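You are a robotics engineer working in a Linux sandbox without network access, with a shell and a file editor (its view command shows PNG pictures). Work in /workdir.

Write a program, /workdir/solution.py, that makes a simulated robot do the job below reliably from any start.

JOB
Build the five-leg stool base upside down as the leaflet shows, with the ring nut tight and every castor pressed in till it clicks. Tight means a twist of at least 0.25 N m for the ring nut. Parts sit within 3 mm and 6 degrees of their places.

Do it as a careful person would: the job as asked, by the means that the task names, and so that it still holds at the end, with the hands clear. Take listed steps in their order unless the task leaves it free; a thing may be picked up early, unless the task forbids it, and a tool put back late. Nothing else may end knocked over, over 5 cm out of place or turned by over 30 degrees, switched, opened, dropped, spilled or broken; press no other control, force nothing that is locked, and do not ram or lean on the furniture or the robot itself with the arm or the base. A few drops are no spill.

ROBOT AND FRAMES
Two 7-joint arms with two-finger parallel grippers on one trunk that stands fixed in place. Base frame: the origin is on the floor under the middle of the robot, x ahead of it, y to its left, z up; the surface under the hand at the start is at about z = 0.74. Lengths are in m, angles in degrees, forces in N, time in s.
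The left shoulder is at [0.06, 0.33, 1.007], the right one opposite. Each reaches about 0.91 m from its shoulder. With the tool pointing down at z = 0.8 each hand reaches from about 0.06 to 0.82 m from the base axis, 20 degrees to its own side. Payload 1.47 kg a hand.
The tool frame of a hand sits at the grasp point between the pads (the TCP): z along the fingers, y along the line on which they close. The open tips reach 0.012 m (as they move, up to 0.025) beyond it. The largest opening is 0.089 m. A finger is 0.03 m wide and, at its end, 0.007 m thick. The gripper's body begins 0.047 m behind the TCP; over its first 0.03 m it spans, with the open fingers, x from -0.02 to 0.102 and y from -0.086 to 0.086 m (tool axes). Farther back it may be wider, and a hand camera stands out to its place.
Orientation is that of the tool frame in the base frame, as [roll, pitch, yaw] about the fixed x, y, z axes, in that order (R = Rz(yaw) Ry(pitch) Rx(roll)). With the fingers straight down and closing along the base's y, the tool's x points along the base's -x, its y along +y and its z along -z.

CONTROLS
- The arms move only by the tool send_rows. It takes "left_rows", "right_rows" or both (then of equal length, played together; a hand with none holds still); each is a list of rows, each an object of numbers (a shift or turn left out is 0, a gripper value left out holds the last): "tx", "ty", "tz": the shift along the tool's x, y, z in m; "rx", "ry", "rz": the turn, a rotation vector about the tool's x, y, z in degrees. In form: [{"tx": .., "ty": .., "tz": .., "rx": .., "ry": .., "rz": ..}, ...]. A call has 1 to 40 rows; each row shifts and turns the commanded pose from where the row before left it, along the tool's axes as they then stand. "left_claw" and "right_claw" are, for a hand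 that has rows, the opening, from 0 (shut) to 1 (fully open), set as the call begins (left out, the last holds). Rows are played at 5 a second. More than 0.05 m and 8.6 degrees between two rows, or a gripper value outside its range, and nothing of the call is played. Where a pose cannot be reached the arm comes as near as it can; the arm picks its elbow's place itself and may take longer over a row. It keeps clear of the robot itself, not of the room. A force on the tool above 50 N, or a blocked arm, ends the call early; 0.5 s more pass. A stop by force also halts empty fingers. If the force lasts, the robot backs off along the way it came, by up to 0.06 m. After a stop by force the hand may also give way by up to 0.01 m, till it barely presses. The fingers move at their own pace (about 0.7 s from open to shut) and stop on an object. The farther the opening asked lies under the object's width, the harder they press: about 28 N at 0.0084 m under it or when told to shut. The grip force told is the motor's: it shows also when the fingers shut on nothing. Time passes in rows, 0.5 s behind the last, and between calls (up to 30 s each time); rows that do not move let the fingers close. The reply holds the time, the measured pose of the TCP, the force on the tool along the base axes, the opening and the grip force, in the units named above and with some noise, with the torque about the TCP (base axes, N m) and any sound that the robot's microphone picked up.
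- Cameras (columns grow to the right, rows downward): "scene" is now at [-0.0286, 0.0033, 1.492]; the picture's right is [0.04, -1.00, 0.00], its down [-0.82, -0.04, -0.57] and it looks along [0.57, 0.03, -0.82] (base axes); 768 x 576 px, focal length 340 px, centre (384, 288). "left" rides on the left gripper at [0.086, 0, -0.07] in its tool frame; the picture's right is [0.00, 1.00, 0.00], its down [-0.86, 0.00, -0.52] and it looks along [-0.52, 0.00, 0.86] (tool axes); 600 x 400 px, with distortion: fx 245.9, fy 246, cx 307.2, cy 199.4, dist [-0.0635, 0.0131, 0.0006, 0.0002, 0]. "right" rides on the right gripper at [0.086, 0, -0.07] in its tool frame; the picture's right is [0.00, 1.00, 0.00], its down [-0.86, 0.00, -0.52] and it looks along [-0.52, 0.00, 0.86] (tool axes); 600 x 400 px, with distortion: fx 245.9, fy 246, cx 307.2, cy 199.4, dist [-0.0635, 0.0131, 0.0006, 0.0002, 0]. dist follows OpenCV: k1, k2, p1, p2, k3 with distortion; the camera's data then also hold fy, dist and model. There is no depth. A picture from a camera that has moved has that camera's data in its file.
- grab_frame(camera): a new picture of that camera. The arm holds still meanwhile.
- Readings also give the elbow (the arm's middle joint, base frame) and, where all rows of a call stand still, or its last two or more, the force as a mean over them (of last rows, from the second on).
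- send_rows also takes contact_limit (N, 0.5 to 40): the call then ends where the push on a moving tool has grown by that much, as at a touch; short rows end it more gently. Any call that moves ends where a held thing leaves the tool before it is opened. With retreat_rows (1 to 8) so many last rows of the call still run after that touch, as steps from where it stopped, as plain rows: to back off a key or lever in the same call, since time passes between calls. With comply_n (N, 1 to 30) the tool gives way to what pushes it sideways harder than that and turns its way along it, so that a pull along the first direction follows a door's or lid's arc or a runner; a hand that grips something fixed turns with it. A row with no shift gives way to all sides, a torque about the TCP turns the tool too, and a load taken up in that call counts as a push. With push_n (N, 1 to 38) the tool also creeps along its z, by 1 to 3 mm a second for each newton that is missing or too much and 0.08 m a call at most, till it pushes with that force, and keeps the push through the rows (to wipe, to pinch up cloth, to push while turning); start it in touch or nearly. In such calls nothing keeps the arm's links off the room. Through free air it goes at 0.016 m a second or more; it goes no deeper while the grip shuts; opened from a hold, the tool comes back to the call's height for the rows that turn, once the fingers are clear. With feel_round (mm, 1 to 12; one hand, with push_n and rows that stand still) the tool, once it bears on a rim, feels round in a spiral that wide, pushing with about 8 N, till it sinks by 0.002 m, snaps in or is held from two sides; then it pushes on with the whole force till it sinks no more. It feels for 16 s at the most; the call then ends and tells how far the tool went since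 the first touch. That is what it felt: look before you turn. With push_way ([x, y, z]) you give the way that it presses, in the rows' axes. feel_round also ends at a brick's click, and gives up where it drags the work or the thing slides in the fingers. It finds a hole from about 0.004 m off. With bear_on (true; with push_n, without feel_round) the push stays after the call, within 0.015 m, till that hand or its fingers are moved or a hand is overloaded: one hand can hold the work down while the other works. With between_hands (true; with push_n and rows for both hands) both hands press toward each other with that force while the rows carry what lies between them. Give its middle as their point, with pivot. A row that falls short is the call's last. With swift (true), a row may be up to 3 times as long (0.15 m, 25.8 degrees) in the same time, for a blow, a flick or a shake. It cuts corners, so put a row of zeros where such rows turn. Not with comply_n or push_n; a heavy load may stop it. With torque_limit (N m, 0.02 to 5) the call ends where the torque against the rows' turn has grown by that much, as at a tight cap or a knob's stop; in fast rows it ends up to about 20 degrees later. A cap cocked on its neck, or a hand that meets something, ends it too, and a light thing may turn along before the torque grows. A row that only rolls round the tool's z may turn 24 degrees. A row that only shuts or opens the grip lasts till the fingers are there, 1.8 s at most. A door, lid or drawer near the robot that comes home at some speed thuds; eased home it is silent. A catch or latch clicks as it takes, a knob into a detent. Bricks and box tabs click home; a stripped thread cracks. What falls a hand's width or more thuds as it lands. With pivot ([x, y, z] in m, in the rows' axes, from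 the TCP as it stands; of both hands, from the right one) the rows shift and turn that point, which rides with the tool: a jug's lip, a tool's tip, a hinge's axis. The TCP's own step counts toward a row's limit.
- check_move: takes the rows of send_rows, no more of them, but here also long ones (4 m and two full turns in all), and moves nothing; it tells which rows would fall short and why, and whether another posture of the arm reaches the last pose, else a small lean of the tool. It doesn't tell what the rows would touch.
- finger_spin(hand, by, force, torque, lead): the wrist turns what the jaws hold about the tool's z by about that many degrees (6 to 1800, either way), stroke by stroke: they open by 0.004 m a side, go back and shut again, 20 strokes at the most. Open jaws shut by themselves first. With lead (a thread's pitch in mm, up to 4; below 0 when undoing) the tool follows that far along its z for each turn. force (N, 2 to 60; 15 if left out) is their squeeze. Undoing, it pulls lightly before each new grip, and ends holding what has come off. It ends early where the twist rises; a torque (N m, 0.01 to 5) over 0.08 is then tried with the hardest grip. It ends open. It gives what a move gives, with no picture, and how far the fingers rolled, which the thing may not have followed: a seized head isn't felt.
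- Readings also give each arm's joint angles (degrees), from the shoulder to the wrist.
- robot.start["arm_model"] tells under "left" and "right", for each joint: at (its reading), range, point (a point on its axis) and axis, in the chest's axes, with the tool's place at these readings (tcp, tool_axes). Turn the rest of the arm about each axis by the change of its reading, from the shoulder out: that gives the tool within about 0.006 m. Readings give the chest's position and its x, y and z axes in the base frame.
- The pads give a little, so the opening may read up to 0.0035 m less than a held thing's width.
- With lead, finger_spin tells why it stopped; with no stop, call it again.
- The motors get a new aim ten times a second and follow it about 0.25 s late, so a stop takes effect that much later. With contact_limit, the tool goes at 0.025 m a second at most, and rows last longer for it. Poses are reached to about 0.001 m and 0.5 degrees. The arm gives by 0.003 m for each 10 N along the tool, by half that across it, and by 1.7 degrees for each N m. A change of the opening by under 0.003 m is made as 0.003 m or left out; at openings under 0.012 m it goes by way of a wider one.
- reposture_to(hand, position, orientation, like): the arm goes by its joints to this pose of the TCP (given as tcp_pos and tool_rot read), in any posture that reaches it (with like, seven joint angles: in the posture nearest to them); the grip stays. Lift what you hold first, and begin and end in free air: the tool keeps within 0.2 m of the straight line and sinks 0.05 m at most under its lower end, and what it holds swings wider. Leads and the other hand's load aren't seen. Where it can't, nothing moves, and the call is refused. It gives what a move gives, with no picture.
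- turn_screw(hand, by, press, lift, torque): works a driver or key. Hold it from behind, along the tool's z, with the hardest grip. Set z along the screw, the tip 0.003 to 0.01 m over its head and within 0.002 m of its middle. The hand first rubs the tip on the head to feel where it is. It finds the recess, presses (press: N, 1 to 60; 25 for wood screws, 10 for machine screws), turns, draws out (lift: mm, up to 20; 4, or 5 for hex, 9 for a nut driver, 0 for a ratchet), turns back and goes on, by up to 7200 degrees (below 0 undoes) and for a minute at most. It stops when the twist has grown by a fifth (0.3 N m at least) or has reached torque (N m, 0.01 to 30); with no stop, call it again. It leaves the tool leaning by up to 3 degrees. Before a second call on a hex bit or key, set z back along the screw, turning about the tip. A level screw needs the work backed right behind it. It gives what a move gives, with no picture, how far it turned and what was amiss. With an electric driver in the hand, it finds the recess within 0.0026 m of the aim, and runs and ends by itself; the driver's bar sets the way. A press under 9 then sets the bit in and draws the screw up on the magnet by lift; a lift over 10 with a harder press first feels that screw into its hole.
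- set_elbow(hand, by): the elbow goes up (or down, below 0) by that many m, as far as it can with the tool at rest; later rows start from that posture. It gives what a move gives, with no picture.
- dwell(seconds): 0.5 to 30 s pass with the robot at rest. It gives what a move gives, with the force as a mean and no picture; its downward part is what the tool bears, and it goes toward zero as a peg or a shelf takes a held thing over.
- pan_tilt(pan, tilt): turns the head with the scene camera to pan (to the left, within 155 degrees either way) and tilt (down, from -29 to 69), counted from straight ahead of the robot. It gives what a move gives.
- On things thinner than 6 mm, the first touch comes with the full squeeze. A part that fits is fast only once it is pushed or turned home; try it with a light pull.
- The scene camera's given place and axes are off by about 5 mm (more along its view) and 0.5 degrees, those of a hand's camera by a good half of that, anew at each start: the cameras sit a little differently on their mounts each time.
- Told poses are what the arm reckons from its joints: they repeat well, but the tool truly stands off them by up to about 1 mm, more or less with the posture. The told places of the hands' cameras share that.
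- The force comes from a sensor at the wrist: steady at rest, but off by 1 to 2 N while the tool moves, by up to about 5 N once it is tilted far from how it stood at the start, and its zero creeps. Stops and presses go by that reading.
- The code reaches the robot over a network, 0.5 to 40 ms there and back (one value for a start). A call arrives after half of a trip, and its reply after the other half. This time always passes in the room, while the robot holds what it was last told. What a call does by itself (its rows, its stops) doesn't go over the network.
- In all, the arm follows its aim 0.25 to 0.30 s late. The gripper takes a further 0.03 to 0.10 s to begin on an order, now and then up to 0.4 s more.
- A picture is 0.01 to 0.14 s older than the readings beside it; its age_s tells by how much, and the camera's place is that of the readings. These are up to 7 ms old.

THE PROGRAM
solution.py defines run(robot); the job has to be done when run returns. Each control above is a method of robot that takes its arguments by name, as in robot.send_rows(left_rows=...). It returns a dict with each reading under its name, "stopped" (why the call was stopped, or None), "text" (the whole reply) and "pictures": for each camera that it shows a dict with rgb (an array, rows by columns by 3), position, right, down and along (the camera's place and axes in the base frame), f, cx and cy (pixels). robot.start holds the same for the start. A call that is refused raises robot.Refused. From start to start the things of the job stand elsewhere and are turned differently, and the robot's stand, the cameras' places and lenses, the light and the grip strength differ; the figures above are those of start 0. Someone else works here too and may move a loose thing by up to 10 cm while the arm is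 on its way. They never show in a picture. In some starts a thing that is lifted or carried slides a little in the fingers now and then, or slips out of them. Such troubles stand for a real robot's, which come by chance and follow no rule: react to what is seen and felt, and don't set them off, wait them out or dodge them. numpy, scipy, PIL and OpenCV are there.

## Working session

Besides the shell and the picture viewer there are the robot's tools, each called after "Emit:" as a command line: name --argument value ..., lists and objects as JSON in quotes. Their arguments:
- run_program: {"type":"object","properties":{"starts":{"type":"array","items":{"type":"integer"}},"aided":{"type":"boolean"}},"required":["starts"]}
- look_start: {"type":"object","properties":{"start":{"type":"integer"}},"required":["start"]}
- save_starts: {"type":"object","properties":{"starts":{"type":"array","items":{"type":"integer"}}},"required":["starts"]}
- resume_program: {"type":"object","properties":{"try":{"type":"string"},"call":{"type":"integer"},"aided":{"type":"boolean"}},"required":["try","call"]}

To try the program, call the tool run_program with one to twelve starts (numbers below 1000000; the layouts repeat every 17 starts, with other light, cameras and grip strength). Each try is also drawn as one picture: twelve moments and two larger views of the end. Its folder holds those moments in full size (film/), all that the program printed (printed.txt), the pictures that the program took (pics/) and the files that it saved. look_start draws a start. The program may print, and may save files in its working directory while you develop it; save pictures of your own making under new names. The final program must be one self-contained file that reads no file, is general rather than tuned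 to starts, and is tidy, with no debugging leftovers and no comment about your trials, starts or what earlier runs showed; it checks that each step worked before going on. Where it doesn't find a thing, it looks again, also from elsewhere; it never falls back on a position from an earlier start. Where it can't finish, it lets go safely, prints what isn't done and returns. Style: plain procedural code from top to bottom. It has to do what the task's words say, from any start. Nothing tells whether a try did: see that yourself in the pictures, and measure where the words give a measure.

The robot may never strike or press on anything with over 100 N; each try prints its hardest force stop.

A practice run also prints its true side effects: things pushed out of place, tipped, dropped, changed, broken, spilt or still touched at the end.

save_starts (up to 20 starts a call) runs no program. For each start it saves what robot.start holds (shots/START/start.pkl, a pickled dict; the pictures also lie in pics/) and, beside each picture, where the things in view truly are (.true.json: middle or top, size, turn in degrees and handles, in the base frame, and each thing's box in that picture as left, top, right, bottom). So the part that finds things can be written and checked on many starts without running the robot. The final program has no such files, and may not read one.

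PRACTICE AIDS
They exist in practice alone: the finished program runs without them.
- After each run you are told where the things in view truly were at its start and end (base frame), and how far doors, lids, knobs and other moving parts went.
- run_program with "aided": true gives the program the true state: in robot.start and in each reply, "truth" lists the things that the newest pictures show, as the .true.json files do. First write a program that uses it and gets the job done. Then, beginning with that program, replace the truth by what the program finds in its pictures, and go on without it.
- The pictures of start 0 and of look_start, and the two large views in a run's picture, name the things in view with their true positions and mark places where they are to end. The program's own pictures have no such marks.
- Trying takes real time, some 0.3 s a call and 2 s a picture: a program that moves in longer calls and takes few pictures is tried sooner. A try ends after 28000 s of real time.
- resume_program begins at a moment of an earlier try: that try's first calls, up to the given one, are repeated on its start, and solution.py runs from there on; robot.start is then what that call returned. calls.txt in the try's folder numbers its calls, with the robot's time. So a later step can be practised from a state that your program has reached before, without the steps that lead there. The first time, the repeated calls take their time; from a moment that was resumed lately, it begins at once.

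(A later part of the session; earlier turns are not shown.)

```bash
cd /workdir && cat src/a_geometry.py src/b_arm.py src/c_shapes.py
```

```text
import cv2
import numpy as np
from scipy import ndimage
from scipy.spatial.transform import Rotation

HANDS = ("left", "right")
X, Y, Z = np.eye(3)

# What the program knows: the robot's last readings and what it has seen of the room.
ROBOT = {"link": None, "now": None, "arm": {}, "mount": {}, "held": {}}
ROOM = {"table": 0.74, "wall": -0.5, "front": 0.4, "back": 0.75, "boards": [], "parts": []}


class Failed(Exception):
    """A step did not work."""


# ---------------------------------------------------------------- poses

def pose(rotation=None, place=(0, 0, 0)):
    result = np.eye(4)
    if rotation is not None:
        result[:3, :3] = rotation
    result[:3, 3] = place
    return result


def shift(x=0.0, y=0.0, z=0.0):
    return pose(None, (x, y, z))


def turn(axis, degrees):
    return pose(Rotation.from_rotvec(np.radians(degrees) * np.asarray(axis, float)).as_matrix())


def nudge(six):
    """The pose for a shift and a rotation vector (m, rad)."""
    return pose(Rotation.from_rotvec(six[3:]).as_matrix(), six[:3])


def inverse(frame):
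    return np.linalg.inv(frame)


def apply(frame, points):
    """Points carried by one pose or by a stack of poses."""
    return points @ np.swapaxes(frame[..., :3, :3], -1, -2) + frame[..., None, :3, 3]


def unit(vectors):
    return vectors / np.maximum(np.linalg.norm(vectors, axis=-1, keepdims=True), 1e-12)


def length(vectors):
    return np.linalg.norm(vectors, axis=-1)


def angle_between(a, b):
    return np.degrees(np.arccos(np.clip(np.sum(unit(a) * unit(b), -1), -1, 1)))


def turn_between(a, b):
    """Degrees between the orientations of two poses."""
    return np.degrees(Rotation.from_matrix(a[:3, :3].T @ b[:3, :3]).magnitude())


def heading_of(vector):
    return np.degrees(np.arctan2(vector[1], vector[0]))


def downward(place, heading, pitch=0.0, roll=0.0):
    """A tool pose: fingers down, camera toward heading, then pitched and rolled."""
    return shift(*place) @ turn(Z, heading) @ turn(X, 180) @ turn(Y, pitch) @ turn(X, roll)
# ---------------------------------------------------------------- the arms

FULL_OPENING = 0.0889


def command(name, **arguments):
    """Call the robot and keep its readings."""
    reply = getattr(ROBOT["link"], name)(**arguments)
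    if "left_tcp_pos" in reply:
        ROBOT["now"] = reply
    return reply


def reading(hand, name):
    return np.array(ROBOT["now"][hand + "_" + name], float)


def tool(hand):
    rotation = Rotation.from_euler("xyz", reading(hand, "tool_rot"), degrees=True)
    return pose(rotation.as_matrix(), reading(hand, "tcp_pos"))


def joints(hand):
    return np.radians(reading(hand, "joint angles"))


def opening(hand):
    return float(reading(hand, "gripper_width"))


def other(hand):
    return HANDS[hand == "left"]


def learn_arms(start):
    chest = pose(np.array(start["chest axes"]).T, start["chest position"])
    for hand in HANDS:
        model = start["arm_model"][hand]
        axes = Rotation.from_matrix(np.array(model["tool_axes"]).T).as_matrix()
        ROBOT["arm"][hand] = {
            "at": np.radians(model["at"]),
            "range": np.radians(model["range"]),
            "point": apply(chest, np.array(model["point"])),
            "axis": unit(np.array(model["axis"]) @ chest[:3, :3].T),
            "tool": chest @ pose(axes, model["tcp"]),
            "side": 1 if hand == "right" else -1,
        }


def forward(hand, postures):
    """Tool poses, joint points and joint axes for a stack of postures."""
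    arm = ROBOT["arm"][hand]
    chain = np.tile(np.eye(4), (len(postures), 1, 1))
    points, axes = [], []
    for j, (point, axis) in enumerate(zip(arm["point"], arm["axis"])):
        points.append(chain[:, :3, :3] @ point + chain[:, :3, 3])
        axes.append(chain[:, :3, :3] @ axis)
        angle = (postures[:, j] - arm["at"][j])[:, None, None]
        cross = np.cross(np.eye(3), axis)
        step = np.tile(np.eye(4), (len(postures), 1, 1))
        step[:, :3, :3] += np.sin(angle) * cross + (1 - np.cos(angle)) * (cross @ cross)
        step[:, :3, 3] = point - step[:, :3, :3] @ point
        chain = chain @ step
    return chain @ arm["tool"], np.stack(points, 1), np.stack(axes, 1)


def settle_joints(hand, targets, postures, rounds=25):
    """Bring postures to the target tool poses with the third joint kept as it is."""
    for _ in range(rounds):
        tools, points, axes = forward(hand, postures)
        miss = Rotation.from_matrix(targets[:, :3, :3] @ tools[:, :3, :3].transpose(0, 2, 1))
        error = np.hstack([targets[:, :3, 3] - tools[:, :3, 3], 0.3 * miss.as_rotvec()])
        rates = np.concatenate([np.cross(axes, tools[:, None, :3, 3] - points), 0.3 * axes], 2)
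        rates[:, 2] = 0
        normal = rates.transpose(0, 2, 1) @ rates + 1e-4 * np.eye(6)
        step = (rates @ np.linalg.solve(normal, error[..., None]))[..., 0]
        postures = postures + step / np.maximum(1, np.abs(step).max(1, keepdims=True) / 0.5)
        postures[:, 3] = np.clip(postures[:, 3], 0.4, np.pi)
    postures[:, ::2] = (postures[:, ::2] + np.pi) % (2 * np.pi) - np.pi
    return postures, length(error) < 1e-3


def arm_balls(hand, postures):
    """Balls that cover the arm from the shoulder to the hand: centres and radii."""
    tools, points, axes = forward(hand, postures)
    axes = axes * ROBOT["arm"][hand]["side"]
    shoulder, elbow, wrist = points[:, 0], points[:, 3], points[:, 4]
    tcp, out, along = tools[:, :3, 3], tools[:, :3, 0], tools[:, :3, 2]
    balls = [
        (shoulder + 0.075 * axes[:, 1], 0.06),
        (shoulder + 0.06 * axes[:, 1] + 0.1 * axes[:, 2], 0.06),
        (shoulder + 0.19 * axes[:, 2], 0.055),
        (elbow, 0.06),
        (elbow - 0.075 * axes[:, 3], 0.055),
        (wrist - 0.25 * axes[:, 4] - 0.05 * axes[:, 3], 0.055),
        (wrist - 0.17 * axes[:, 4], 0.05),
        (wrist - 0.08 * axes[:, 4] - 0.015 * axes[:, 5], 0.055),
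        (wrist - 0.02 * axes[:, 5], 0.055),
        (wrist + 0.02 * axes[:, 5], 0.05),
        (tcp - 0.255 * along, 0.05),
        (tcp - 0.19 * along, 0.048),
        (tcp - 0.125 * along, 0.052),
        (tcp - 0.07 * along + 0.08 * out, 0.03),
    ]
    return np.stack([ball[0] for ball in balls], 1), np.array([ball[1] for ball in balls])


def room_gap(points):
    """Distance of points from the table, the wall and the leaflet."""
    x, y, z = np.moveaxis(points, -1, 0)
    leaflet = np.maximum.reduce([ROOM["back"] - x, z - ROOM["table"] - 0.27, y - 0.33, -0.26 - y])
    return np.minimum.reduce([z - ROOM["table"], y - ROOM["wall"], leaflet])


def arm_gap(hand, postures, beside=None):
    """Least distance of the arm from the room and, given its posture, from the other arm."""
    centres, radii = arm_balls(hand, postures)
    gap = (room_gap(centres) - radii).min(1)
    if beside is not None:
        others, sizes = arm_balls(other(hand), beside[None])
        between = length(centres[:, :, None] - others) - radii[:, None] - sizes
        gap = np.minimum(gap, between.min((1, 2)) - 0.01)
    return gap


def strain(hand, postures, beside=None):
    """How awkward postures are: near a joint's end, stretched, folded or close to the room."""
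    low, high = ROBOT["arm"][hand]["range"].T
    spare = np.degrees(np.minimum(postures - low, high - postures)).min(1)
    angles = np.degrees(postures)
    gap = arm_gap(hand, postures, beside)
    cost = (np.maximum(0, 35 - spare) / 20) ** 2
    cost += (np.maximum(0, 55 - angles[:, 3]) / 20) ** 2
    cost += (np.maximum(0, 25 - np.abs(angles[:, 5])) / 25) ** 2
    cost += (np.maximum(0, 0.06 - gap) / 0.03) ** 2
    cost += (angles[:, 2] / 70) ** 2 + (angles[:, 4] / 150) ** 2
    return np.where((spare > 9) & (gap > 0.015) & (angles[:, 3] > 33), cost, np.inf)


def postures_for(hand, targets, beside=None, near=None):
    """The easiest posture for each target tool pose, and its strain (inf: out of reach)."""
    arm = ROBOT["arm"][hand]
    seeds = np.radians([[0, 10, swing, 90, roll, 70, 0] for swing, roll in
                        ((0, 0), (0, 85), (0, -85), (35, 0), (-35, 0), (70, 0), (-70, 0))])
    count = len(targets)
    targets = np.repeat(targets, len(seeds), 0)
    postures = np.tile(seeds, (count, 1))
    wrist = targets[:, :3, 3] - 0.247 * targets[:, :3, 2] - arm["point"][0]
    postures[:, 0] = arm["side"] * np.arctan2(wrist[:, 1], wrist[:, 0]) - 0.7 * postures[:, 2]
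    rest = forward(hand, postures)[0][:, :3, :3].transpose(0, 2, 1) @ targets[:, :3, :3]
    postures[:, 6] = arm["side"] * np.arctan2(rest[:, 1, 0] - rest[:, 0, 1], rest[:, 0, 0] + rest[:, 1, 1])
    postures, reached = settle_joints(hand, targets, postures)
    cost = np.where(reached, strain(hand, postures, beside), np.inf)
    if near is not None:
        cost += np.abs(postures - near).max(1) / 4
    cost = cost.reshape(count, -1)
    best = cost.argmin(1)
    return postures.reshape(count, -1, 7)[np.arange(count), best], cost[np.arange(count), best]
# ---------------------------------------------------------------- solid models (sizes in mm)

def drum(paint, radius, low, high, bore=0.0, top=None, arc=(0, 360), at=np.eye(4)):
    """A round piece about z, tapering to the radius top; a piece without paint is a cut."""
    top = radius if top is None else top

    def holds(p):
        rho = np.hypot(p[..., 0], p[..., 1])
        outer = radius + (top - radius) * (p[..., 2] - low) / (high - low)
        inside = (p[..., 2] > low) & (p[..., 2] < high) & (rho < outer) & (rho >= bore)
        if arc[1] - arc[0] < 360:
            inside &= (np.degrees(np.arctan2(p[..., 1], p[..., 0])) - arc[0]) % 360 < arc[1] - arc[0]
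        return inside

    def rim(r, z, degrees):
        angle = np.radians(degrees)
        return np.stack([r * np.cos(angle), r * np.sin(angle), z + 0 * angle], -1)

    curves = []
    for r, z in ((radius, low), (top, high), (bore, low), (bore, high)):
        if r > 0:
            count = int((arc[1] - arc[0]) / 360 * (16 + 2.2 * r)) + 1
            degrees = arc[0] + (arc[1] - arc[0]) * (np.arange(count) + 0.5) / count
            curves.append((rim(r, z, degrees), rim(1, 0, degrees + 90)))
    if arc[1] - arc[0] < 360:
        curves += [line(rim(r, low, end), rim(r, high, end)) for r in (radius, bore) for end in arc]
    return {"paint": paint, "at": at, "holds": holds, "curves": curves, "side": (radius, top, low, high)}


def brick(paint, start, end, half, low, high, half_end=None, high_end=None, at=np.eye(4)):
    """A block along x that may narrow and slope toward its end."""
    half_end = half if half_end is None else half_end
    high_end = high if high_end is None else high_end

    def holds(p):
        share = (p[..., 0] - start) / (end - start)
        return ((share > 0) & (share < 1) & (np.abs(p[..., 1]) < half + (half_end - half) * share)
                & (p[..., 2] > low) & (p[..., 2] < high + (high_end - high) * share))

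    faces = [np.array([[x, -y, low], [x, y, low], [x, y, z], [x, -y, z]], float)
             for x, y, z in ((start, half, high), (end, half_end, high_end))]
    curves = [line(faces[0][k], faces[1][k]) for k in range(4)]
    curves += [line(face[k], face[k - 1]) for face in faces for k in range(4)]
    return {"paint": paint, "at": at, "holds": holds, "curves": curves, "side": None}


def line(a, b):
    count = int(np.sqrt(length(b - a)) * 1.3 + 0.37) + 1
    share = (np.arange(count)[:, None] + 0.7) / (count + 0.4)
    return a + (b - a) * share, np.tile(unit(b - a), (count, 1))


def paint_at(pieces, points):
    """For each point the index of the piece that it lies in, or -1."""
    result = np.full(points.shape[:-1], -1, np.int8)
    for index, piece in enumerate(pieces):
        local = (points - piece["at"][:3, 3].astype(points.dtype)) @ piece["at"][:3, :3].astype(points.dtype)
        result[piece["holds"](local)] = index if piece["paint"] else -1
    return result


def build(pieces):
    """A model in metres: its sharp edges, round sides, distance field and surface points."""
    points = np.vstack([apply(p["at"], curve[0]) for p in pieces for curve in p["curves"]])
    tangents = np.vstack([curve[1] @ p["at"][:3, :3].T for p in pieces for curve in p["curves"]])
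    across = unit(np.cross(tangents, [0.21, 0.37, 0.9]))
    angle = np.radians(np.arange(0, 360, 15))[:, None, None]
    around = np.cos(angle) * across + np.sin(angle) * np.cross(tangents, across)
    free = paint_at(pieces, points + 0.25 * around) < 0
    sharp = (free.mean(0) > 0.57) & (free.mean(0) < 0.92)
    outward = unit((around * free[..., None]).sum(0))

    corner = np.floor(points.min(0)) - 3.5
    cells = np.indices(np.ceil(points.max(0) + 4 - corner).astype(int), np.float32)
    index = paint_at(pieces, np.moveaxis(cells, 0, -1) + corner.astype(np.float32))
    solid = index >= 0
    field = np.where(solid, 0.5 - ndimage.distance_transform_edt(solid),
                     ndimage.distance_transform_edt(~solid) - 0.5).astype(np.float32)
    skin = np.argwhere(field == -0.5)
    skin = skin[np.random.default_rng(0).permutation(len(skin))]
    slope = np.gradient(ndimage.gaussian_filter(field, 1.2))
    normals = unit(np.stack([axis[tuple(skin.T)] for axis in slope], 1))
    spread = np.sort(np.unique(skin // 4, axis=0, return_index=True)[1])
    return {
        "edges": points[sharp] / 1000, "tangents": tangents[sharp], "outward": outward[sharp],
        "sides": [(p["at"], *p["side"]) for p in pieces if p["side"] and p["paint"]],
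        "corner": corner / 1000, "field": field / 1000,
        "skin": (skin + corner + 0.5 * normals)[spread] / 1000, "normals": normals[spread],
        "paints": np.array([pieces[k]["paint"] for k in index[tuple(skin[spread].T)]]),
    }


def distance_to(model, points):
    """Signed distance of points (in the model's frame) from its surface."""
    cells = (points - model["corner"]) * 1000
    inner = np.clip(cells, 0, np.array(model["field"].shape) - 1)
    near = model["field"][tuple(np.moveaxis(np.rint(inner).astype(int), -1, 0))]
    return near + length(cells - inner) / 1000


def outline(model, eye):
    """All edges of a model and the horizons of its round sides as seen from eye."""
    points, tangents, outward = [model["edges"]], [model["tangents"]], [model["outward"]]
    for at, radius, top, low, high in model["sides"]:
        local = (eye * 1000 - at[:3, 3]) @ at[:3, :3]
        level = radius + (top - radius) * (local[2] - low) / (high - low)
        swing = np.arccos(np.clip(level / max(np.hypot(local[0], local[1]), 1e-6), -1, 1))
        for angle in np.arctan2(local[1], local[0]) + np.array([swing, -swing]):
            ray = np.array([np.cos(angle), np.sin(angle), 0])
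            along, direction = line(radius * ray + low * Z, top * ray + high * Z)
            points.append(apply(at, along) / 1000)
            tangents.append(direction @ at[:3, :3].T)
            outward.append(np.tile(at[:3, :3] @ ray, (len(along), 1)))
    return np.vstack(points), np.vstack(tangents), np.vstack(outward)
```

```bash
cd /workdir && cat src/e_sight.py dv.py shapes_dev.py t_shape.py exp_common.py
```

```text
# ---------------------------------------------------------------- pictures

def tip_reach(width):
    """How far the fingertips stand beyond the TCP at this opening."""
    return np.sqrt(0.055 ** 2 - (0.0355 - (FULL_OPENING - width) / 2) ** 2) - 0.030


def hand_boxes(width):
    """Boxes (middles and half sizes, tool frame) that cover the fingers, the body and the camera."""
    half, tip = width / 2, tip_reach(width)
    spans = []
    for side in (1, -1):
        for x, inner, outer, back, front in ((0.015, half, half + 0.007, tip - 0.022, tip),
                                             (0.015, half, half + 0.012, tip - 0.047, tip - 0.022),
                                             (0.016, half, half + 0.04, tip - 0.075, tip - 0.047),
                                             (0.018, 0.02, 0.055 + half / 2, -0.1, tip - 0.075)):
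            spans.append([(-x, x), sorted((side * inner, side * outer)), (back, front)])
    spans.append([(-0.022, 0.022), (-0.03, 0.03), (-0.09, -0.047)])
    spans.append([(-0.04, 0.04), (-0.05, 0.05), (-0.17, -0.077)])
    spans.append([(0.062, 0.104), (-0.02, 0.02), (-0.11, -0.047)])
    spans = np.array(spans)
    return spans.mean(2), (spans[..., 1] - spans[..., 0]) / 2


def camera_of(view):
    """The camera's true pose: the told one, put right by what was learnt of its mount."""
    return view["told"] @ ROBOT["mount"][view["camera"]]


def make_view(camera, picture):
    axes = np.array([picture["right"], picture["down"], picture["along"]]).T
    told = pose(Rotation.from_matrix(axes).as_matrix(), picture["position"])
    rgb = cv2.GaussianBlur(picture["rgb"].astype(np.float32), (0, 0), 0.7)
    slopes = [cv2.Sobel(rgb, cv2.CV_32F, dx, 1 - dx, scale=1 / 8) for dx in (1, 0)]
    return {
        "camera": camera, "told": told, "rgb": rgb, "slopes": slopes,
        "grain": float(np.median(np.abs(slopes[0]))) + 0.25,
        "focus": np.array([picture["f"], picture.get("fy", picture["f"])]),
        "centre": np.array([picture["cx"], picture["cy"]]) + PIXEL_SHIFT,
        "lens": picture.get("dist", np.zeros(5)),
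        "hands": {hand: (tool(hand), opening(hand), joints(hand)) for hand in HANDS},
    }


PIXEL_SHIFT = -0.5


def pixels(view, points):
    """Where points, given in the camera's frame, show in its picture."""
    depth = np.maximum(points[..., 2], 1e-3)
    x, y = np.clip(points[..., 0] / depth, -2, 2), np.clip(points[..., 1] / depth, -2, 2)
    k1, k2, p1, p2, k3 = view["lens"]
    r2 = x * x + y * y
    gain = 1 + r2 * (k1 + r2 * (k2 + r2 * k3))
    bent = np.stack([x * gain + 2 * p1 * x * y + p2 * (r2 + 2 * x * x),
                     y * gain + p1 * (r2 + 2 * y * y) + 2 * p2 * x * y], -1)
    return bent * view["focus"] + view["centre"]


def in_picture(view, spots, margin=3):
    rows, columns = view["rgb"].shape[:2]
    return ((spots > margin) & (spots < np.array([columns, rows]) - 1 - margin)).all(-1)


def sample(image, spots):
    """The image's values at a two-dimensional array of pixel places."""
    return cv2.remap(image, spots.astype(np.float32), None, cv2.INTER_LINEAR, borderMode=cv2.BORDER_REPLICATE)


def behind_hands(view, points, margin=0.0015):
    """Which points (base frame) are hidden from the camera by a hand or an arm."""
    eye = camera_of(view)[:3, 3]
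    hidden = np.zeros(len(points), bool)
    for hand, (frame, width, posture) in view["hands"].items():
        middles, halves = hand_boxes(width)
        if hand == view["camera"]:
            middles, halves = middles[:-1], halves[:-1]
        else:
            centres, radii = arm_balls(hand, posture[None])
            rays = points - eye
            share = np.clip((centres[0] - eye) @ rays.T / (rays * rays).sum(1), 0, 1)
            hidden |= (length(eye + share[..., None] * rays - centres[0][:, None]) < radii[:, None] + 0.01).any(0)
        start = apply(inverse(frame), eye[None])
        rays = apply(inverse(frame), points) - start + 1e-9
        ends = [(middles[:, None] + side * (halves[:, None] + margin) - start) / rays for side in (1, -1)]
        enter, leave = np.minimum(*ends).max(2), np.maximum(*ends).min(2)
        hidden |= ((enter < leave) & (enter < 1) & (leave > 0)).any(0)
    return hidden


RAY_STEPS = np.concatenate([np.arange(0.001, 0.012, 0.0012), np.geomspace(0.013, 0.16, 26)])[:, None, None]


def behind_parts(eye, points, parts):
    """Which points (base frame) are hidden from eye by these parts."""
    hidden = np.zeros(len(points), bool)
    if len(points):
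        trail = points + RAY_STEPS * unit(eye - points)
        low, high = trail.min((0, 1)), trail.max((0, 1))
        for part in parts:
            model = MODELS[part["kind"]]
            skin = apply(part["pose"], model["skin"][:80])
            if (skin.max(0) > low - 0.01).all() and (skin.min(0) < high + 0.01).all():
                hidden |= (distance_to(model, apply(inverse(part["pose"]), trail)) < 0).any(0)
    return hidden


def seen_edges(view, kind, seen_at, others):
    """The visible edge points (part's frame) of a part that stands at seen_at in the camera's frame."""
    camera = camera_of(view)
    model, frame = MODELS[kind], camera @ seen_at
    points, tangents, outward = outline(model, inverse(seen_at)[:3, 3])
    local = apply(seen_at, points)
    keep = in_picture(view, pixels(view, local)) & (local[:, 2] > 0.03)
    keep &= np.abs(np.sum(unit(local) * (tangents @ seen_at[:3, :3].T), 1)) < 0.94
    keep &= distance_to(model, points) < 0.0012
    lifted = apply(frame, points + 0.0009 * outward)
    keep[keep] = ~behind_hands(view, apply(frame, points[keep]))
    keep[keep] = ~behind_parts(camera[:3, 3], lifted[keep], [{"kind": kind, "pose": frame}, *others])
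    return points[keep], tangents[keep], keep


def find_edges(view, spots, normals, reach):
    """Along each normal: where the picture has edges (pixels from the spot) and how clear they are."""
    step = 0.5 if reach < 6 else 1.0
    offsets = np.arange(-reach - step, reach + 1.5 * step, step)
    sideways = normals[:, ::-1] * [1, -1]
    trail = spots[:, None] + offsets[:, None] * normals[:, None]
    dx, dy = (sum(sample(slope, trail + aside * sideways[:, None]) for aside in (-1.3, 0, 1.3)) / 3
              for slope in view["slopes"])
    across = length(dx * normals[:, None, None, 0] + dy * normals[:, None, None, 1]) / np.sqrt(3)
    along = length(dx * sideways[:, None, None, 0] + dy * sideways[:, None, None, 1]) / np.sqrt(3)
    before, here, after = across[:, :-2], across[:, 1:-1], across[:, 2:]
    peak = (here > before) & (here >= after)
    places = offsets[1:-1] + step * 0.5 * (after - before) / np.maximum(2 * here - before - after, 1e-6) * peak
    clear = np.maximum(0, here - 1.2 * along[:, 1:-1] - 1.3 * view["grain"])
    return places, peak * clear / (clear + 2.5)


def align(sightings, place, spread, reaches=(8, 4, 2.5)):
    """Fit models' edges to pictures.

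    A sighting is (view, kind, parts that may hide it); place(values) gives, for each sighting, the
    part's pose in the camera's frame; spread is how far each value is expected to be from zero.
    Returns the values, the share of edge points that the pictures bear out, and their number.
    """
    spread = np.array(spread, float)
    values = np.zeros(len(spread))
    for reach in reaches:
        poses = place(values)
        trials = [place(values + 1e-5 * change) for change in np.eye(len(values))]
        rates, places, clear = [], [], []
        for k, (view, kind, others) in enumerate(sightings):
            points, tangents, _ = seen_edges(view, kind, poses[k], others)
            if len(points) == 0:
                continue
            spots = pixels(view, apply(poses[k], points))
            normals = unit(pixels(view, apply(poses[k], points + 1e-4 * tangents)) - spots)[:, ::-1] * [1, -1]
            moved = pixels(view, apply(np.array([trial[k] for trial in trials]), points))
            rates.append(((moved - spots) * normals).sum(2).T / 1e-5)
            found = find_edges(view, spots, normals, reach)
            places.append(found[0])
            clear.append(found[1])
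        if not rates:
            return values, 0.0, 0
        rates, places, clear = np.vstack(rates) * spread, np.vstack(places), np.vstack(clear)
        change = np.zeros(len(values))
        for blur in np.geomspace(reach / 2, max(0.6, reach / 8), 10):
            pull = clear * np.exp(-0.5 * ((places - (rates @ change)[:, None]) / blur) ** 2)
            total = pull.sum(1)
            weight = total / (total + 0.2)
            goal = (pull * places).sum(1) / (total + 1e-9)
            weighted = rates.T * weight / 2.0
            change = np.linalg.solve(weighted @ rates + np.eye(len(values)), weighted @ goal - values / spread)
        values = values + change * spread
    return values, float(weight.mean()), len(weight)


def refit(part, views, spread, reaches=(8, 4, 2.5), others=()):
    """Fit one part's pose to pictures; spread is per base axis, in mm and degrees."""
    middle = shift(*middle_of(part))
    cameras = [inverse(camera_of(view)) @ middle for view in views]
    rest = inverse(middle) @ part["pose"]
    sightings = [(view, part["kind"], others) for view in views]
    spread = np.array(spread) * ([0.001] * 3 + [np.pi / 180] * 3)
    values, share, count = align(sightings, lambda v: cameras @ (nudge(v) @ rest), spread, reaches)
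    return {"kind": part["kind"], "pose": middle @ nudge(values) @ rest, "share": share, "count": count}


def middle_of(part):
    return apply(part["pose"], MODELS[part["kind"]]["skin"].mean(0)[None])[0]
import pickle, json, glob, sys, time
for f in sorted(glob.glob('/workdir/src/[a-z]_*.py')): exec(compile(open(f).read(),f,'exec'))
def load(s,run='006'): return pickle.load(open(f'/workdir/runs/{run}_start{s}/log.pkl','rb'))
def loadpic(f):
    d=json.load(open(f[:-4]+'.json')); d={k:(np.array(v) if isinstance(v,list) else v) for k,v in d.items()}
    d['rgb']=cv2.imread(f)[:,:,::-1].copy(); d['hand']=f[:-4].split('_')[-1]; return d
def things(L,name):
    seen={}
    for p in L:
        for t in p['truth'] or []:
            if name in t['name']: seen[tuple(t['centre'])]=t
    return [seen[k] for k in sorted(seen)]
def gam(rgb,g=0.7): return (255*(rgb[:,:,::-1]/255.)**g).astype(np.uint8)
def grid(ims,cols,out):
    h=max(i.shape[0] for i in ims); w=max(i.shape[1] for i in ims)
    M=np.zeros((h*((len(ims)+cols-1)//cols),w*cols,3),np.uint8)
    for k,i in enumerate(ims): M[k//cols*h:k//cols*h+i.shape[0],k%cols*w:k%cols*w+i.shape[1]]=i
    cv2.imwrite(out,M)
def rawproj(p,P):
    P=P-p['position']; z=P@p['along']; x=P@p['right']/z; y=P@p['down']/z
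    if 'dist' in p:
        k1,k2,p1,p2,k3=p['dist']; r=x*x+y*y; g=1+k1*r+k2*r*r
        x,y=x*g+2*p1*x*y+p2*(r+2*x*x),y*g+p1*(r+2*y*y)+2*p2*x*y
    return np.stack([x*p['f']+p['cx'],y*p.get('fy',p['f'])+p['cy']],-1)
def crop(p,c,size,px=400):
    uv=rawproj(p,np.array(c)); h=size*p['f']/((np.array(c)-p['position'])@p['along'])/2; s=px/(2*h)
    M=np.array([[s,0,px/2-s*uv[0]],[0,s,px/2-s*uv[1]]]); return cv2.warpAffine(gam(p['rgb']),M,(px,px),flags=cv2.INTER_CUBIC)
def views_of(s,run='006'):
    L=load(s,run); st=pickle.load(open(f'/workdir/shots/{s%17}/start.pkl','rb')); learn_arms(st); V=[]
    for c in ('left','right','scene'): ROBOT['mount'][c]=np.eye(4)
    for p in L:
        ROBOT['now']=p.get('now',st); v=make_view(p['hand'],p); v['tag']=p['tag']; v['pic']=p; V.append(v)
    return L,V
def overlay(view,parts,c=None,size=None,px=500,others=()):
    cam=camera_of(view); p=view['pic']
    if c is None: s=px/600; M=np.array([[s,0,0],[0,s,0]]); sh=(px,int(view['rgb'].shape[0]*s))
    else:
        l=apply(inverse(cam),np.array(c)[None])[0]; uv=pixels(view,l); s=px/(size*p['f']/l[2]); M=np.array([[s,0,px/2-s*uv[0]],[0,s,px/2-s*uv[1]]]); sh=(px,px)
    im=cv2.warpAffine(gam(p['rgb']),M,sh,flags=cv2.INTER_CUBIC)
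    for part in parts:
        T=inverse(cam)@part['pose']; pts,_,_=seen_edges(view,part['kind'],T,others)
        for u in pixels(view,apply(T,pts))@M[:,:2].T+M[:,2]: cv2.circle(im,(int(u[0]*8),int(u[1]*8)),8,(0,0,255),-1,cv2.LINE_AA,3)
    return im
AXLE=turn(X,90)
def hub_p(R=62,H=50,floor=8,boss=18,top=75,bore=12.5,btop=16.5,neck=7.2,head=13.3,r0=35,r1=47):
    P=[drum('metal',R,0,H),drum('metal',boss,H,top-2,bore),drum('metal',boss,top-2,top,bore,btop)]
    for k in range(5):
        at=turn(Z,72*k)
        P+=[brick(None,r0,r1,head,floor,H,at=at),brick(None,r1-1,R+1,neck,floor,H,at=at),brick(None,R-2,np.sqrt(R*R-neck*neck),neck,floor,H,at=at)]
    return P
def leg_p(hx=11,head=12.5,hh=40,neck=6.5,root=27,w0=18,w1=10.5,h0=41,h1=27,end=190,sx=201,sr=14,sh=45,sb=8.3,hlow=0):
    return [brick('black',0,hx,head,hlow,hh),brick('black',hx-1,root+1,neck,hlow,hh),brick('black',root,end,w0,0,h0,w1,h1),drum('black',sr,0,sh,sb,at=shift(sx))]
def plate_p(R=57,t=4,cr=25,h=16,bore=19):
    return [drum('brass',R,0,t,bore),drum('brass',cr,t-1,h,bore)]
def nut_p(R=26.5,h=18,bore=18):
    return [drum('orange',R,0,h,bore)]
def insert_p(R=11.5,h=31,t=4,r=8,bore=5.7):
    return [drum('white',r,0,h-t+1,bore),drum('white',R,h-t,h,bore)]
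def castor_p(sr=5.2,sl=24,tipr=3.2,tl=3,br=9.5,ax=12,az=58,hr=27.5,hb=25.8,hw=22,a0=170,a1=325,wr=25,w0=4,w1=23.5,cap=19,capw=24):
    at=shift(ax,0,az)@AXLE
    P=[drum('steel',tipr,0,tl,top=sr),drum('steel',sr,tl,sl+1),drum('black',br,sl,az-5),drum(None,hb,-hw,hw,at=at),drum('black',hr,-hw,hw,hb,arc=(a0,a1),at=at),drum('black',wr-5,-w0-1,w0+1,at=at)]
    for s in (at,at@turn(X,180)):
        P+=[drum('tyre',wr,w0,w1,at=s),drum('black',cap,w1-1,capw,at=s)]
    return P
PF=dict(hub=hub_p,leg=leg_p,plate=plate_p,nut=nut_p,insert=insert_p,castor=castor_p)
exec(open('/workdir/dv.py').read()); exec(open('/workdir/shapes_dev.py').read())
import inspect,os
DIM=json.load(open('dims.json')) if os.path.exists('dims.json') else {}
def dims(k): return {**{n:p.default for n,p in inspect.signature(PF[k]).parameters.items()},**DIM.get(k,{})}
MODELS={}
def rebuild(k): MODELS[k]=build(PF[k](**dims(k)))
def calibrate(hub,V,reaches=(10,5,2.5,2.5)):
    cams=sorted({v['camera'] for v in V}); base=[inverse(camera_of(v)) for v in V]
    def place(x):
        T=hub['pose']@nudge(x[:6]); N={c:inverse(nudge(x[6+6*i:12+6*i])) for i,c in enumerate(cams)}
        return [N[v['camera']]@b@T for v,b in zip(V,base)]
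    x,sh,n=align([(v,'hub',()) for v in V],place,[.005,.005,.002,.002,.002,.05]+([.003]*3+[.006]*3)*len(cams),reaches)
    for i,c in enumerate(cams): ROBOT['mount'][c]=ROBOT['mount'][c]@nudge(x[6+6*i:12+6*i])
    hub['pose']=hub['pose']@nudge(x[:6]); return x,sh
def light_model(k,d,ref):
    pieces=PF[k](**d); P=np.vstack([apply(p["at"], c[0]) for p in pieces for c in p["curves"]])
    p0=PF[k](**dims(k)); P0=np.vstack([apply(p["at"], c[0]) for p in p0 for c in p["curves"]])
    from scipy.spatial import cKDTree
    idx=cKDTree(P0).query(ref['edges']*1000)[1]
    return dict(ref,edges=P[idx]/1000,sides=[(p["at"], *p["side"]) for p in pieces if p["side"] and p["paint"]])
def shapefit(k,groups,names,reach=3,rounds=3,prior=2.0):
    "groups: list of (part, views, mounts, spread)"
    for it in range(rounds):
        rebuild(k); d=dims(k); pert=[light_model(k,{**d,n:d[n]+1e-3},MODELS[k]) for n in names]
        J=[];PL=[];CL=[];nv=len(names)+6*len(groups); spr=[prior*(4 if n in('a0','a1') else 1) for n in names]
        for g,(part,V,mounts,sp) in enumerate(groups):
            ROBOT['mount']=mounts; spr+=list(np.array(sp)*([.001]*3+[np.pi/180]*3)); mid=shift(*middle_of(part))
            for v in V:
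                C=inverse(camera_of(v)); T=C@part['pose']; pts,tan,keep=seen_edges(v,k,T,part.get('others',()))
                if not len(pts): continue
                uv=pixels(v,apply(T,pts)); n=unit(pixels(v,apply(T,pts+1e-4*tan))-uv)[:,::-1]*[1,-1]; j=np.zeros((len(pts),nv))
                for i,m in enumerate(pert): j[:,i]=((pixels(v,apply(T,outline(m,inverse(T)[:3,3])[0][keep]))-uv)*n).sum(1)/1e-3
                for i in range(6): j[:,len(names)+6*g+i]=((pixels(v,apply(C@mid@nudge(np.eye(6)[i]*1e-5)@inverse(mid)@part['pose'],pts))-uv)*n).sum(1)/1e-5
                a,b=find_edges(v,uv,n,reach); J.append(j);PL.append(a);CL.append(b)
        spr=np.array(spr); J=np.vstack(J)*spr;PL=np.vstack(PL);CL=np.vstack(CL); ch=np.zeros(nv)
        for blur in np.geomspace(reach/2,0.5,15):
            pull=CL*np.exp(-.5*((PL-(J@ch)[:,None])/blur)**2); t=pull.sum(1); w=t/(t+.2); goal=(pull*PL).sum(1)/(t+1e-9)
            ch=np.linalg.solve((J.T*w)@J+np.eye(nv),(J.T*w)@goal)
        ch=ch*spr
        DIM[k]={**d,**{n:round(float(d[n]+ch[i]),2)+0.003*(i+1)/20 for i,n in enumerate(names)}}
        for g,(part,V,mounts,sp) in enumerate(groups):
            mid=shift(*middle_of(part)); part['pose']=mid@nudge(ch[len(names)+6*g:][:6])@inverse(mid)@part['pose']
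        print(k,'share %.2f rms %.2f'%(w.mean(),np.sqrt((w*(goal-J@(ch/spr))**2).sum()/w.sum())),{n:round(DIM[k][n],2) for n in names})
    rebuild(k); json.dump(DIM,open('dims.json','w'))
import time, pickle
for f in ('a_geometry','b_arm'): exec(open('/workdir/src/%s.py'%f).read())
def jump(hand, T):
    q,c=postures_for(hand,T[None],joints(other(hand)),joints(hand))
    if not np.isfinite(c[0]): return False
    Q=np.linspace(joints(hand),q[0],20)
    g=arm_gap(hand,Q,joints(other(hand))).min()
    if g<0.005: print('path gap',hand,round(g,3)); return False
    try:
        r=command('reposture_to',hand=hand,position=T[:3,3].tolist(),orientation=Rotation.from_matrix(T[:3,:3]).as_euler('xyz',degrees=True).tolist(),like=np.degrees(q[0]).tolist())
    except ROBOT['link'].Refused as e:
        print('refused',str(e)[:100]); return False
    if r['stopped']: print(r['stopped'][:100])
    return True
def glide(hand,T,step=0.04,still=0,**kw):
    T0=tool(hand); rv=Rotation.from_matrix(T0[:3,:3].T@T[:3,:3]).as_rotvec(); d=T[:3,3]-T0[:3,3]
    n=int(max(1,np.ceil(length(d)/step),np.ceil(np.degrees(length(rv))/8)))
    rows=[dict(zip(('tx','ty','tz','rx','ry','rz'),map(float,[*((T0[:3,:3]@Rotation.from_rotvec(rv*i/n).as_matrix()).T@d/n),*(np.degrees(rv)/n)]))) for i in range(n)]
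    if 'claw' in kw: kw[hand+'_claw']=kw.pop('claw')
    return command('send_rows',**{hand+'_rows':rows+[{}]*still},**kw)
LOG=[]
def snap(hand,tag=''):
    r=command('grab_frame',camera=hand)
    p=dict(r['pictures'][hand]); p.update(hand=hand,tag=tag,truth=r.get('truth'),now={k:v for k,v in ROBOT['now'].items() if k not in('pictures','truth')})
    LOG.append(p); return p
def view(target,dist,heading,pitch=0,roll=0):
    T=downward((0,0,0),heading,pitch,roll)
    return shift(*(np.array(target)-T[:3,:3]@(np.array([-0.518,0,0.855])*dist+[0.086,0,-0.07])))@T
def begin(robot):
    ROBOT['link']=robot; ROBOT['now']=robot.start; learn_arms(robot.start)
def rough_room(c):
    xs=np.arange(0.12,1.2,0.003); ys=np.arange(-0.75,0.8,0.003)
    XX,YY=np.meshgrid(xs,ys,indexing='ij')
    P=np.stack([XX,YY,XX*0+0.74],-1)-c['position']
    z=P@c['along']; u=P@c['right']/z*c['f']+c['cx']; v=P@c['down']/z*c['f']+c['cy']
    im=np.log(cv2.remap(c['rgb'].astype('f'),u.astype('f'),v.astype('f'),cv2.INTER_LINEAR).mean(2)+10)
    step=np.median(ndimage.gaussian_filter1d(im[:,(ys>-0.15)&(ys<0.3)],1,axis=0,order=1),axis=1)
    front=xs[(xs<0.5)&(step>0.08)][-1]
    val=np.median(ndimage.gaussian_filter1d(im[(xs>front+0.02)&(xs<front+0.75)],2.5,axis=1,order=2),axis=0)
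    ROOM.update(front=front,wall=ys[np.argmax(val*(ys<-0.42))]+0.012,back=front+0.48)
def survey(robot):
    rough_room(robot.start['pictures']['scene'])
    LOG.append(dict(robot.start['pictures']['scene'],hand='scene',tag='start',truth=robot.start.get('truth')))
    T=tool('right')
    if T[1,3]<-0.35: glide('right',shift(0.1,0.2,0)@T)
    if tool('right')[1,3]>-0.15: glide('right',shift(0,-0.1,0)@tool('right'))
    f=ROOM['front']; w=ROOM['wall']; x0=max(0.43,f+0.14); x1=min(0.68,f+0.38)
    for hand,T in [('left',downward((x0+0.02,0.45,1.0),0)),('left',downward((x1+0.02,0.47,1.0),0,31)),('left',downward((x1,0.42,1.0),-90)),('left',downward((x0+0.06,0.2,1.0),-30,20)),('left',downward((x0,0.42,1.0),-90)),
      ('right',downward((x0+0.02,w+0.24,1.0),0)),('right',downward((x0,w+0.19,1.0),-90,20)),('right',downward((x1,w+0.19,1.0),-90,20)),('right',downward((x1+0.02,w+0.22,1.0),0,31)),('right',downward((x1,w+0.27,1.0),90)),('right',downward((x0+0.08,-0.04,1.0),30,20)),('right',downward((x0,w+0.28,1.0),90))]:
        if jump(hand,T): snap(hand,'survey')
    snap('scene','survey')
def things(name):
    seen={}
    for p in LOG:
        for t in p['truth'] or []:
            if name in t['name']: seen[tuple(t['centre'])]=t
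    return [seen[k] for k in sorted(seen)]
def save():
    pickle.dump(LOG,open('log.pkl','wb'))
```

```bash
cd /workdir && cat v/truth.txt | head -80; ls runs/003_start0/pics | head -80; ls runs/005_start0/pics | wc -l
```

```text
start 0
   base leg [0.319, 0.511, 0.775] [0.215, 0.036, 0.046] 80.0 0 [0.752, 0.797] 
   base leg [0.405, 0.54, 0.775] [0.215, 0.036, 0.046] 77.0 0 [0.752, 0.797] 
   base leg [0.486, 0.489, 0.775] [0.215, 0.036, 0.046] 71.0 0 [0.752, 0.797] 
   base leg [0.569, 0.502, 0.775] [0.215, 0.036, 0.046] 77.0 0 [0.752, 0.797] 
   base leg [0.662, 0.48, 0.775] [0.215, 0.036, 0.046] -107.0 0 [0.752, 0.797] 
   grey castor [0.389, -0.53, 0.774] [0.055, 0.048, 0.083] 49.0 129 [0.726, 0.821] 
   grey castor [0.405, -0.428, 0.796] [0.055, 0.048, 0.083] 0.0 3 [0.753, 0.839] 
   grey castor [0.489, -0.428, 0.796] [0.055, 0.048, 0.083] 0.0 3 [0.753, 0.839] 
   locking plate [0.575, -0.272, 0.768] [0.114, 0.114, 0.016] -90.0 0 [0.76, 0.776] 
   ring nut [0.311, -0.277, 0.761] [0.055, 0.055, 0.018] 162.0 0 [0.752, 0.77] 
   slotted hub [0.444, 0.114, 0.777] [0.124, 0.124, 0.075] 144.0 0 [0.74, 0.815] 
   socket insert [0.332, -0.368, 0.767] [0.023, 0.023, 0.031] -10.0 0 [0.752, 0.783] 
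   socket insert [0.378, -0.376, 0.767] [0.023, 0.023, 0.031] -123.0 0 [0.752, 0.783] 
   socket insert [0.449, -0.367, 0.767] [0.023, 0.023, 0.031] -149.0 0 [0.752, 0.783] 
   socket insert [0.617, -0.363, 0.767] [0.023, 0.023, 0.031] 46.0 0 [0.752, 0.783] 
   socket insert [0.726, -0.168, 0.755] [0.023, 0.023, 0.031] 6.0 0 [0.74, 0.771] 
start 1
   base leg [0.305, 0.474, 0.775] [0.215, 0.036, 0.046] 64.0 0 [0.752, 0.797] 
   base leg [0.403, 0.516, 0.775] [0.215, 0.036, 0.046] 85.0 0 [0.752, 0.797] 
   base leg [0.453, 0.433, 0.775] [0.215, 0.036, 0.046] 89.0 0 [0.752, 0.797] 
   base leg [0.569, 0.471, 0.775] [0.215, 0.036, 0.046] -81.0 0 [0.752, 0.797] 
   base leg [0.654, 0.496, 0.775] [0.215, 0.036, 0.046] 85.0 0 [0.752, 0.797] 
   grey castor [0.311, -0.428, 0.796] [0.055, 0.048, 0.083] 0.0 3 [0.753, 0.839] 
   grey castor [0.395, -0.428, 0.796] [0.055, 0.048, 0.083] 0.0 3 [0.753, 0.839] 
   grey castor [0.479, -0.428, 0.796] [0.055, 0.048, 0.083] 0.0 3 [0.753, 0.839] 
   locking plate [0.565, -0.272, 0.768] [0.114, 0.114, 0.016] -90.0 0 [0.76, 0.776] 
   ring nut [0.35, -0.162, 0.749] [0.055, 0.055, 0.018] 53.0 0 [0.74, 0.758] 
   slotted hub [0.469, 0.121, 0.777] [0.124, 0.124, 0.075] 106.0 0 [0.74, 0.815] 
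   socket insert [0.307, -0.358, 0.767] [0.023, 0.023, 0.031] -90.0 0 [0.752, 0.783] 
   socket insert [0.365, -0.361, 0.767] [0.023, 0.023, 0.031] 93.0 0 [0.752, 0.783] 
   socket insert [0.454, -0.363, 0.767] [0.023, 0.023, 0.031] 111.0 0 [0.752, 0.783] 
   socket insert [0.547, -0.371, 0.767] [0.023, 0.023, 0.031] -68.0 0 [0.752, 0.783] 
   socket insert [0.695, -0.19, 0.755] [0.023, 0.023, 0.031] -134.0 0 [0.74, 0.771] 
start 2
   base leg [0.275, 0.572, 0.775] [0.215, 0.036, 0.046] 67.0 0 [0.752, 0.797] 
   base leg [0.372, 0.548, 0.775] [0.215, 0.036, 0.046] 90.0 0 [0.752, 0.797] 
   base leg [0.453, 0.588, 0.775] [0.215, 0.036, 0.046] 87.0 0 [0.752, 0.797] 
   base leg [0.54, 0.549, 0.775] [0.215, 0.036, 0.046] 90.0 0 [0.752, 0.797] 
   base leg [0.66, 0.408, 0.773] [0.215, 0.036, 0.046] 66.0 7 [0.737, 0.809] 
   grey castor [0.328, -0.343, 0.787] [0.055, 0.048, 0.083] -83.0 122 [0.742, 0.833] 
   grey castor [0.413, -0.371, 0.791] [0.055, 0.048, 0.083] -87.0 10 [0.745, 0.837] 
   grey castor [0.489, -0.378, 0.796] [0.055, 0.048, 0.083] 0.0 3 [0.753, 0.839] 
   locking plate [0.575, -0.222, 0.768] [0.114, 0.114, 0.016] -90.0 0 [0.76, 0.776] 
   ring nut [0.288, -0.161, 0.758] [0.055, 0.055, 0.018] -163.0 21 [0.738, 0.778] 
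   slotted hub [0.457, 0.141, 0.777] [0.124, 0.124, 0.075] -135.0 0 [0.74, 0.815] 
   socket insert [0.244, -0.319, 0.75] [0.023, 0.023, 0.031] 80.0 81 [0.732, 0.768] 
   socket insert [0.318, -0.288, 0.762] [0.023, 0.023, 0.031] -55.0 81 [0.748, 0.777] 
   socket insert [0.401, -0.308, 0.767] [0.023, 0.023, 0.031] -90.0 0 [0.752, 0.783] 
   socket insert [0.579, -0.324, 0.767] [0.023, 0.023, 0.031] -76.0 0 [0.752, 0.783] 
   socket insert [0.662, -0.116, 0.75] [0.023, 0.023, 0.031] -175.0 81 [0.732, 0.768] 
start 3
   base leg [0.394, 0.509, 0.775] [0.215, 0.036, 0.046] 84.0 0 [0.752, 0.797] 
   base leg [0.51, 0.5, 0.775] [0.215, 0.036, 0.046] 94.0 0 [0.752, 0.797] 
   base leg [0.594, 0.506, 0.775] [0.215, 0.036, 0.046] 94.0 0 [0.752, 0.797] 
   base leg [0.678, 0.512, 0.775] [0.215, 0.036, 0.046] 94.0 0 [0.752, 0.797] 
   base leg [0.8, 0.435, 0.775] [0.215, 0.036, 0.046] 54.0 0 [0.752, 0.797] 
   grey castor [0.464, -0.52, 0.774] [0.055, 0.048, 0.083] 148.0 129 [0.726, 0.821] 
   grey castor [0.505, -0.428, 0.796] [0.055, 0.048, 0.083] 0.0 3 [0.753, 0.839] 
   grey castor [0.589, -0.428, 0.796] [0.055, 0.048, 0.083] 0.0 3 [0.753, 0.839] 
   locking plate [0.675, -0.272, 0.768] [0.114, 0.114, 0.016] -90.0 0 [0.76, 0.776] 
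   ring nut [0.545, -0.202, 0.759] [0.055, 0.055, 0.018] -41.0 22 [0.736, 0.781] 
   slotted hub [0.643, 0.039, 0.777] [0.124, 0.124, 0.075] -60.0 0 [0.74, 0.815] 
   socket insert [0.417, -0.358, 0.767] [0.023, 0.023, 0.031] -90.0 0 [0.752, 0.783] 
   socket insert [0.501, -0.358, 0.767] [0.023, 0.023, 0.031] -90.0 0 [0.752, 0.783] 
   socket insert [0.585, -0.358, 0.767] [0.023, 0.023, 0.031] -90.0 0 [0.752, 0.783] 
   socket insert [0.732, -0.366, 0.767] [0.023, 0.023, 0.031] 85.0 0 [0.752, 0.783] 
   socket insert [0.777, -0.161, 0.755] [0.023, 0.023, 0.031] -152.0 0 [0.74, 0.771] 
start 4
   base leg [0.32, 0.5, 0.775] [0.215, 0.036, 0.046] 90.0 0 [0.752, 0.797] 
   base leg [0.404, 0.5, 0.775] [0.215, 0.036, 0.046] 90.0 0 [0.752, 0.797] 
   base leg [0.488, 0.5, 0.775] [0.215, 0.036, 0.046] 90.0 0 [0.752, 0.797] 
   base leg [0.57, 0.524, 0.775] [0.215, 0.036, 0.046] 90.0 0 [0.752, 0.797] 
   base leg [0.715, 0.36, 0.763] [0.215, 0.036, 0.046] 83.0 0 [0.74, 0.785] 
   grey castor [0.315, -0.435, 0.796] [0.055, 0.048, 0.083] 3.0 3 [0.753, 0.839] 
   grey castor [0.399, -0.431, 0.796] [0.055, 0.048, 0.083] 3.0 3 [0.753, 0.839] 
   grey castor [0.478, -0.441, 0.791] [0.055, 0.048, 0.083] 78.0 10 [0.745, 0.837] 
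   locking plate [0.562, -0.268, 0.768] [0.114, 0.114, 0.016] -87.0 0 [0.76, 0.776] 
   ring nut [0.382, -0.15, 0.749] [0.055, 0.055, 0.018] -73.0 0 [0.74, 0.758] 
   slotted hub [0.571, 0.072, 0.777] [0.124, 0.124, 0.075] 35.0 0 [0.74, 0.815] 
000_left.json
000_left.png
000_right.json
000_right.png
000_scene.json
000_scene.png
002_left.json
002_left.png
004_left.json
004_left.png
007_left.json
007_left.png
009_left.json
009_left.png
012_left.json
012_left.png
014_left.json
014_left.png
017_left.json
017_left.png
019_left.json
019_left.png
021_left.json
021_left.png
024_right.json
024_right.png
026_right.json
026_right.png
028_right.json
028_right.png
031_right.json
031_right.png
033_right.json
033_right.png
035_right.json
035_right.png
038_right.json
038_right.png
040_scene.json
040_scene.png
64
```

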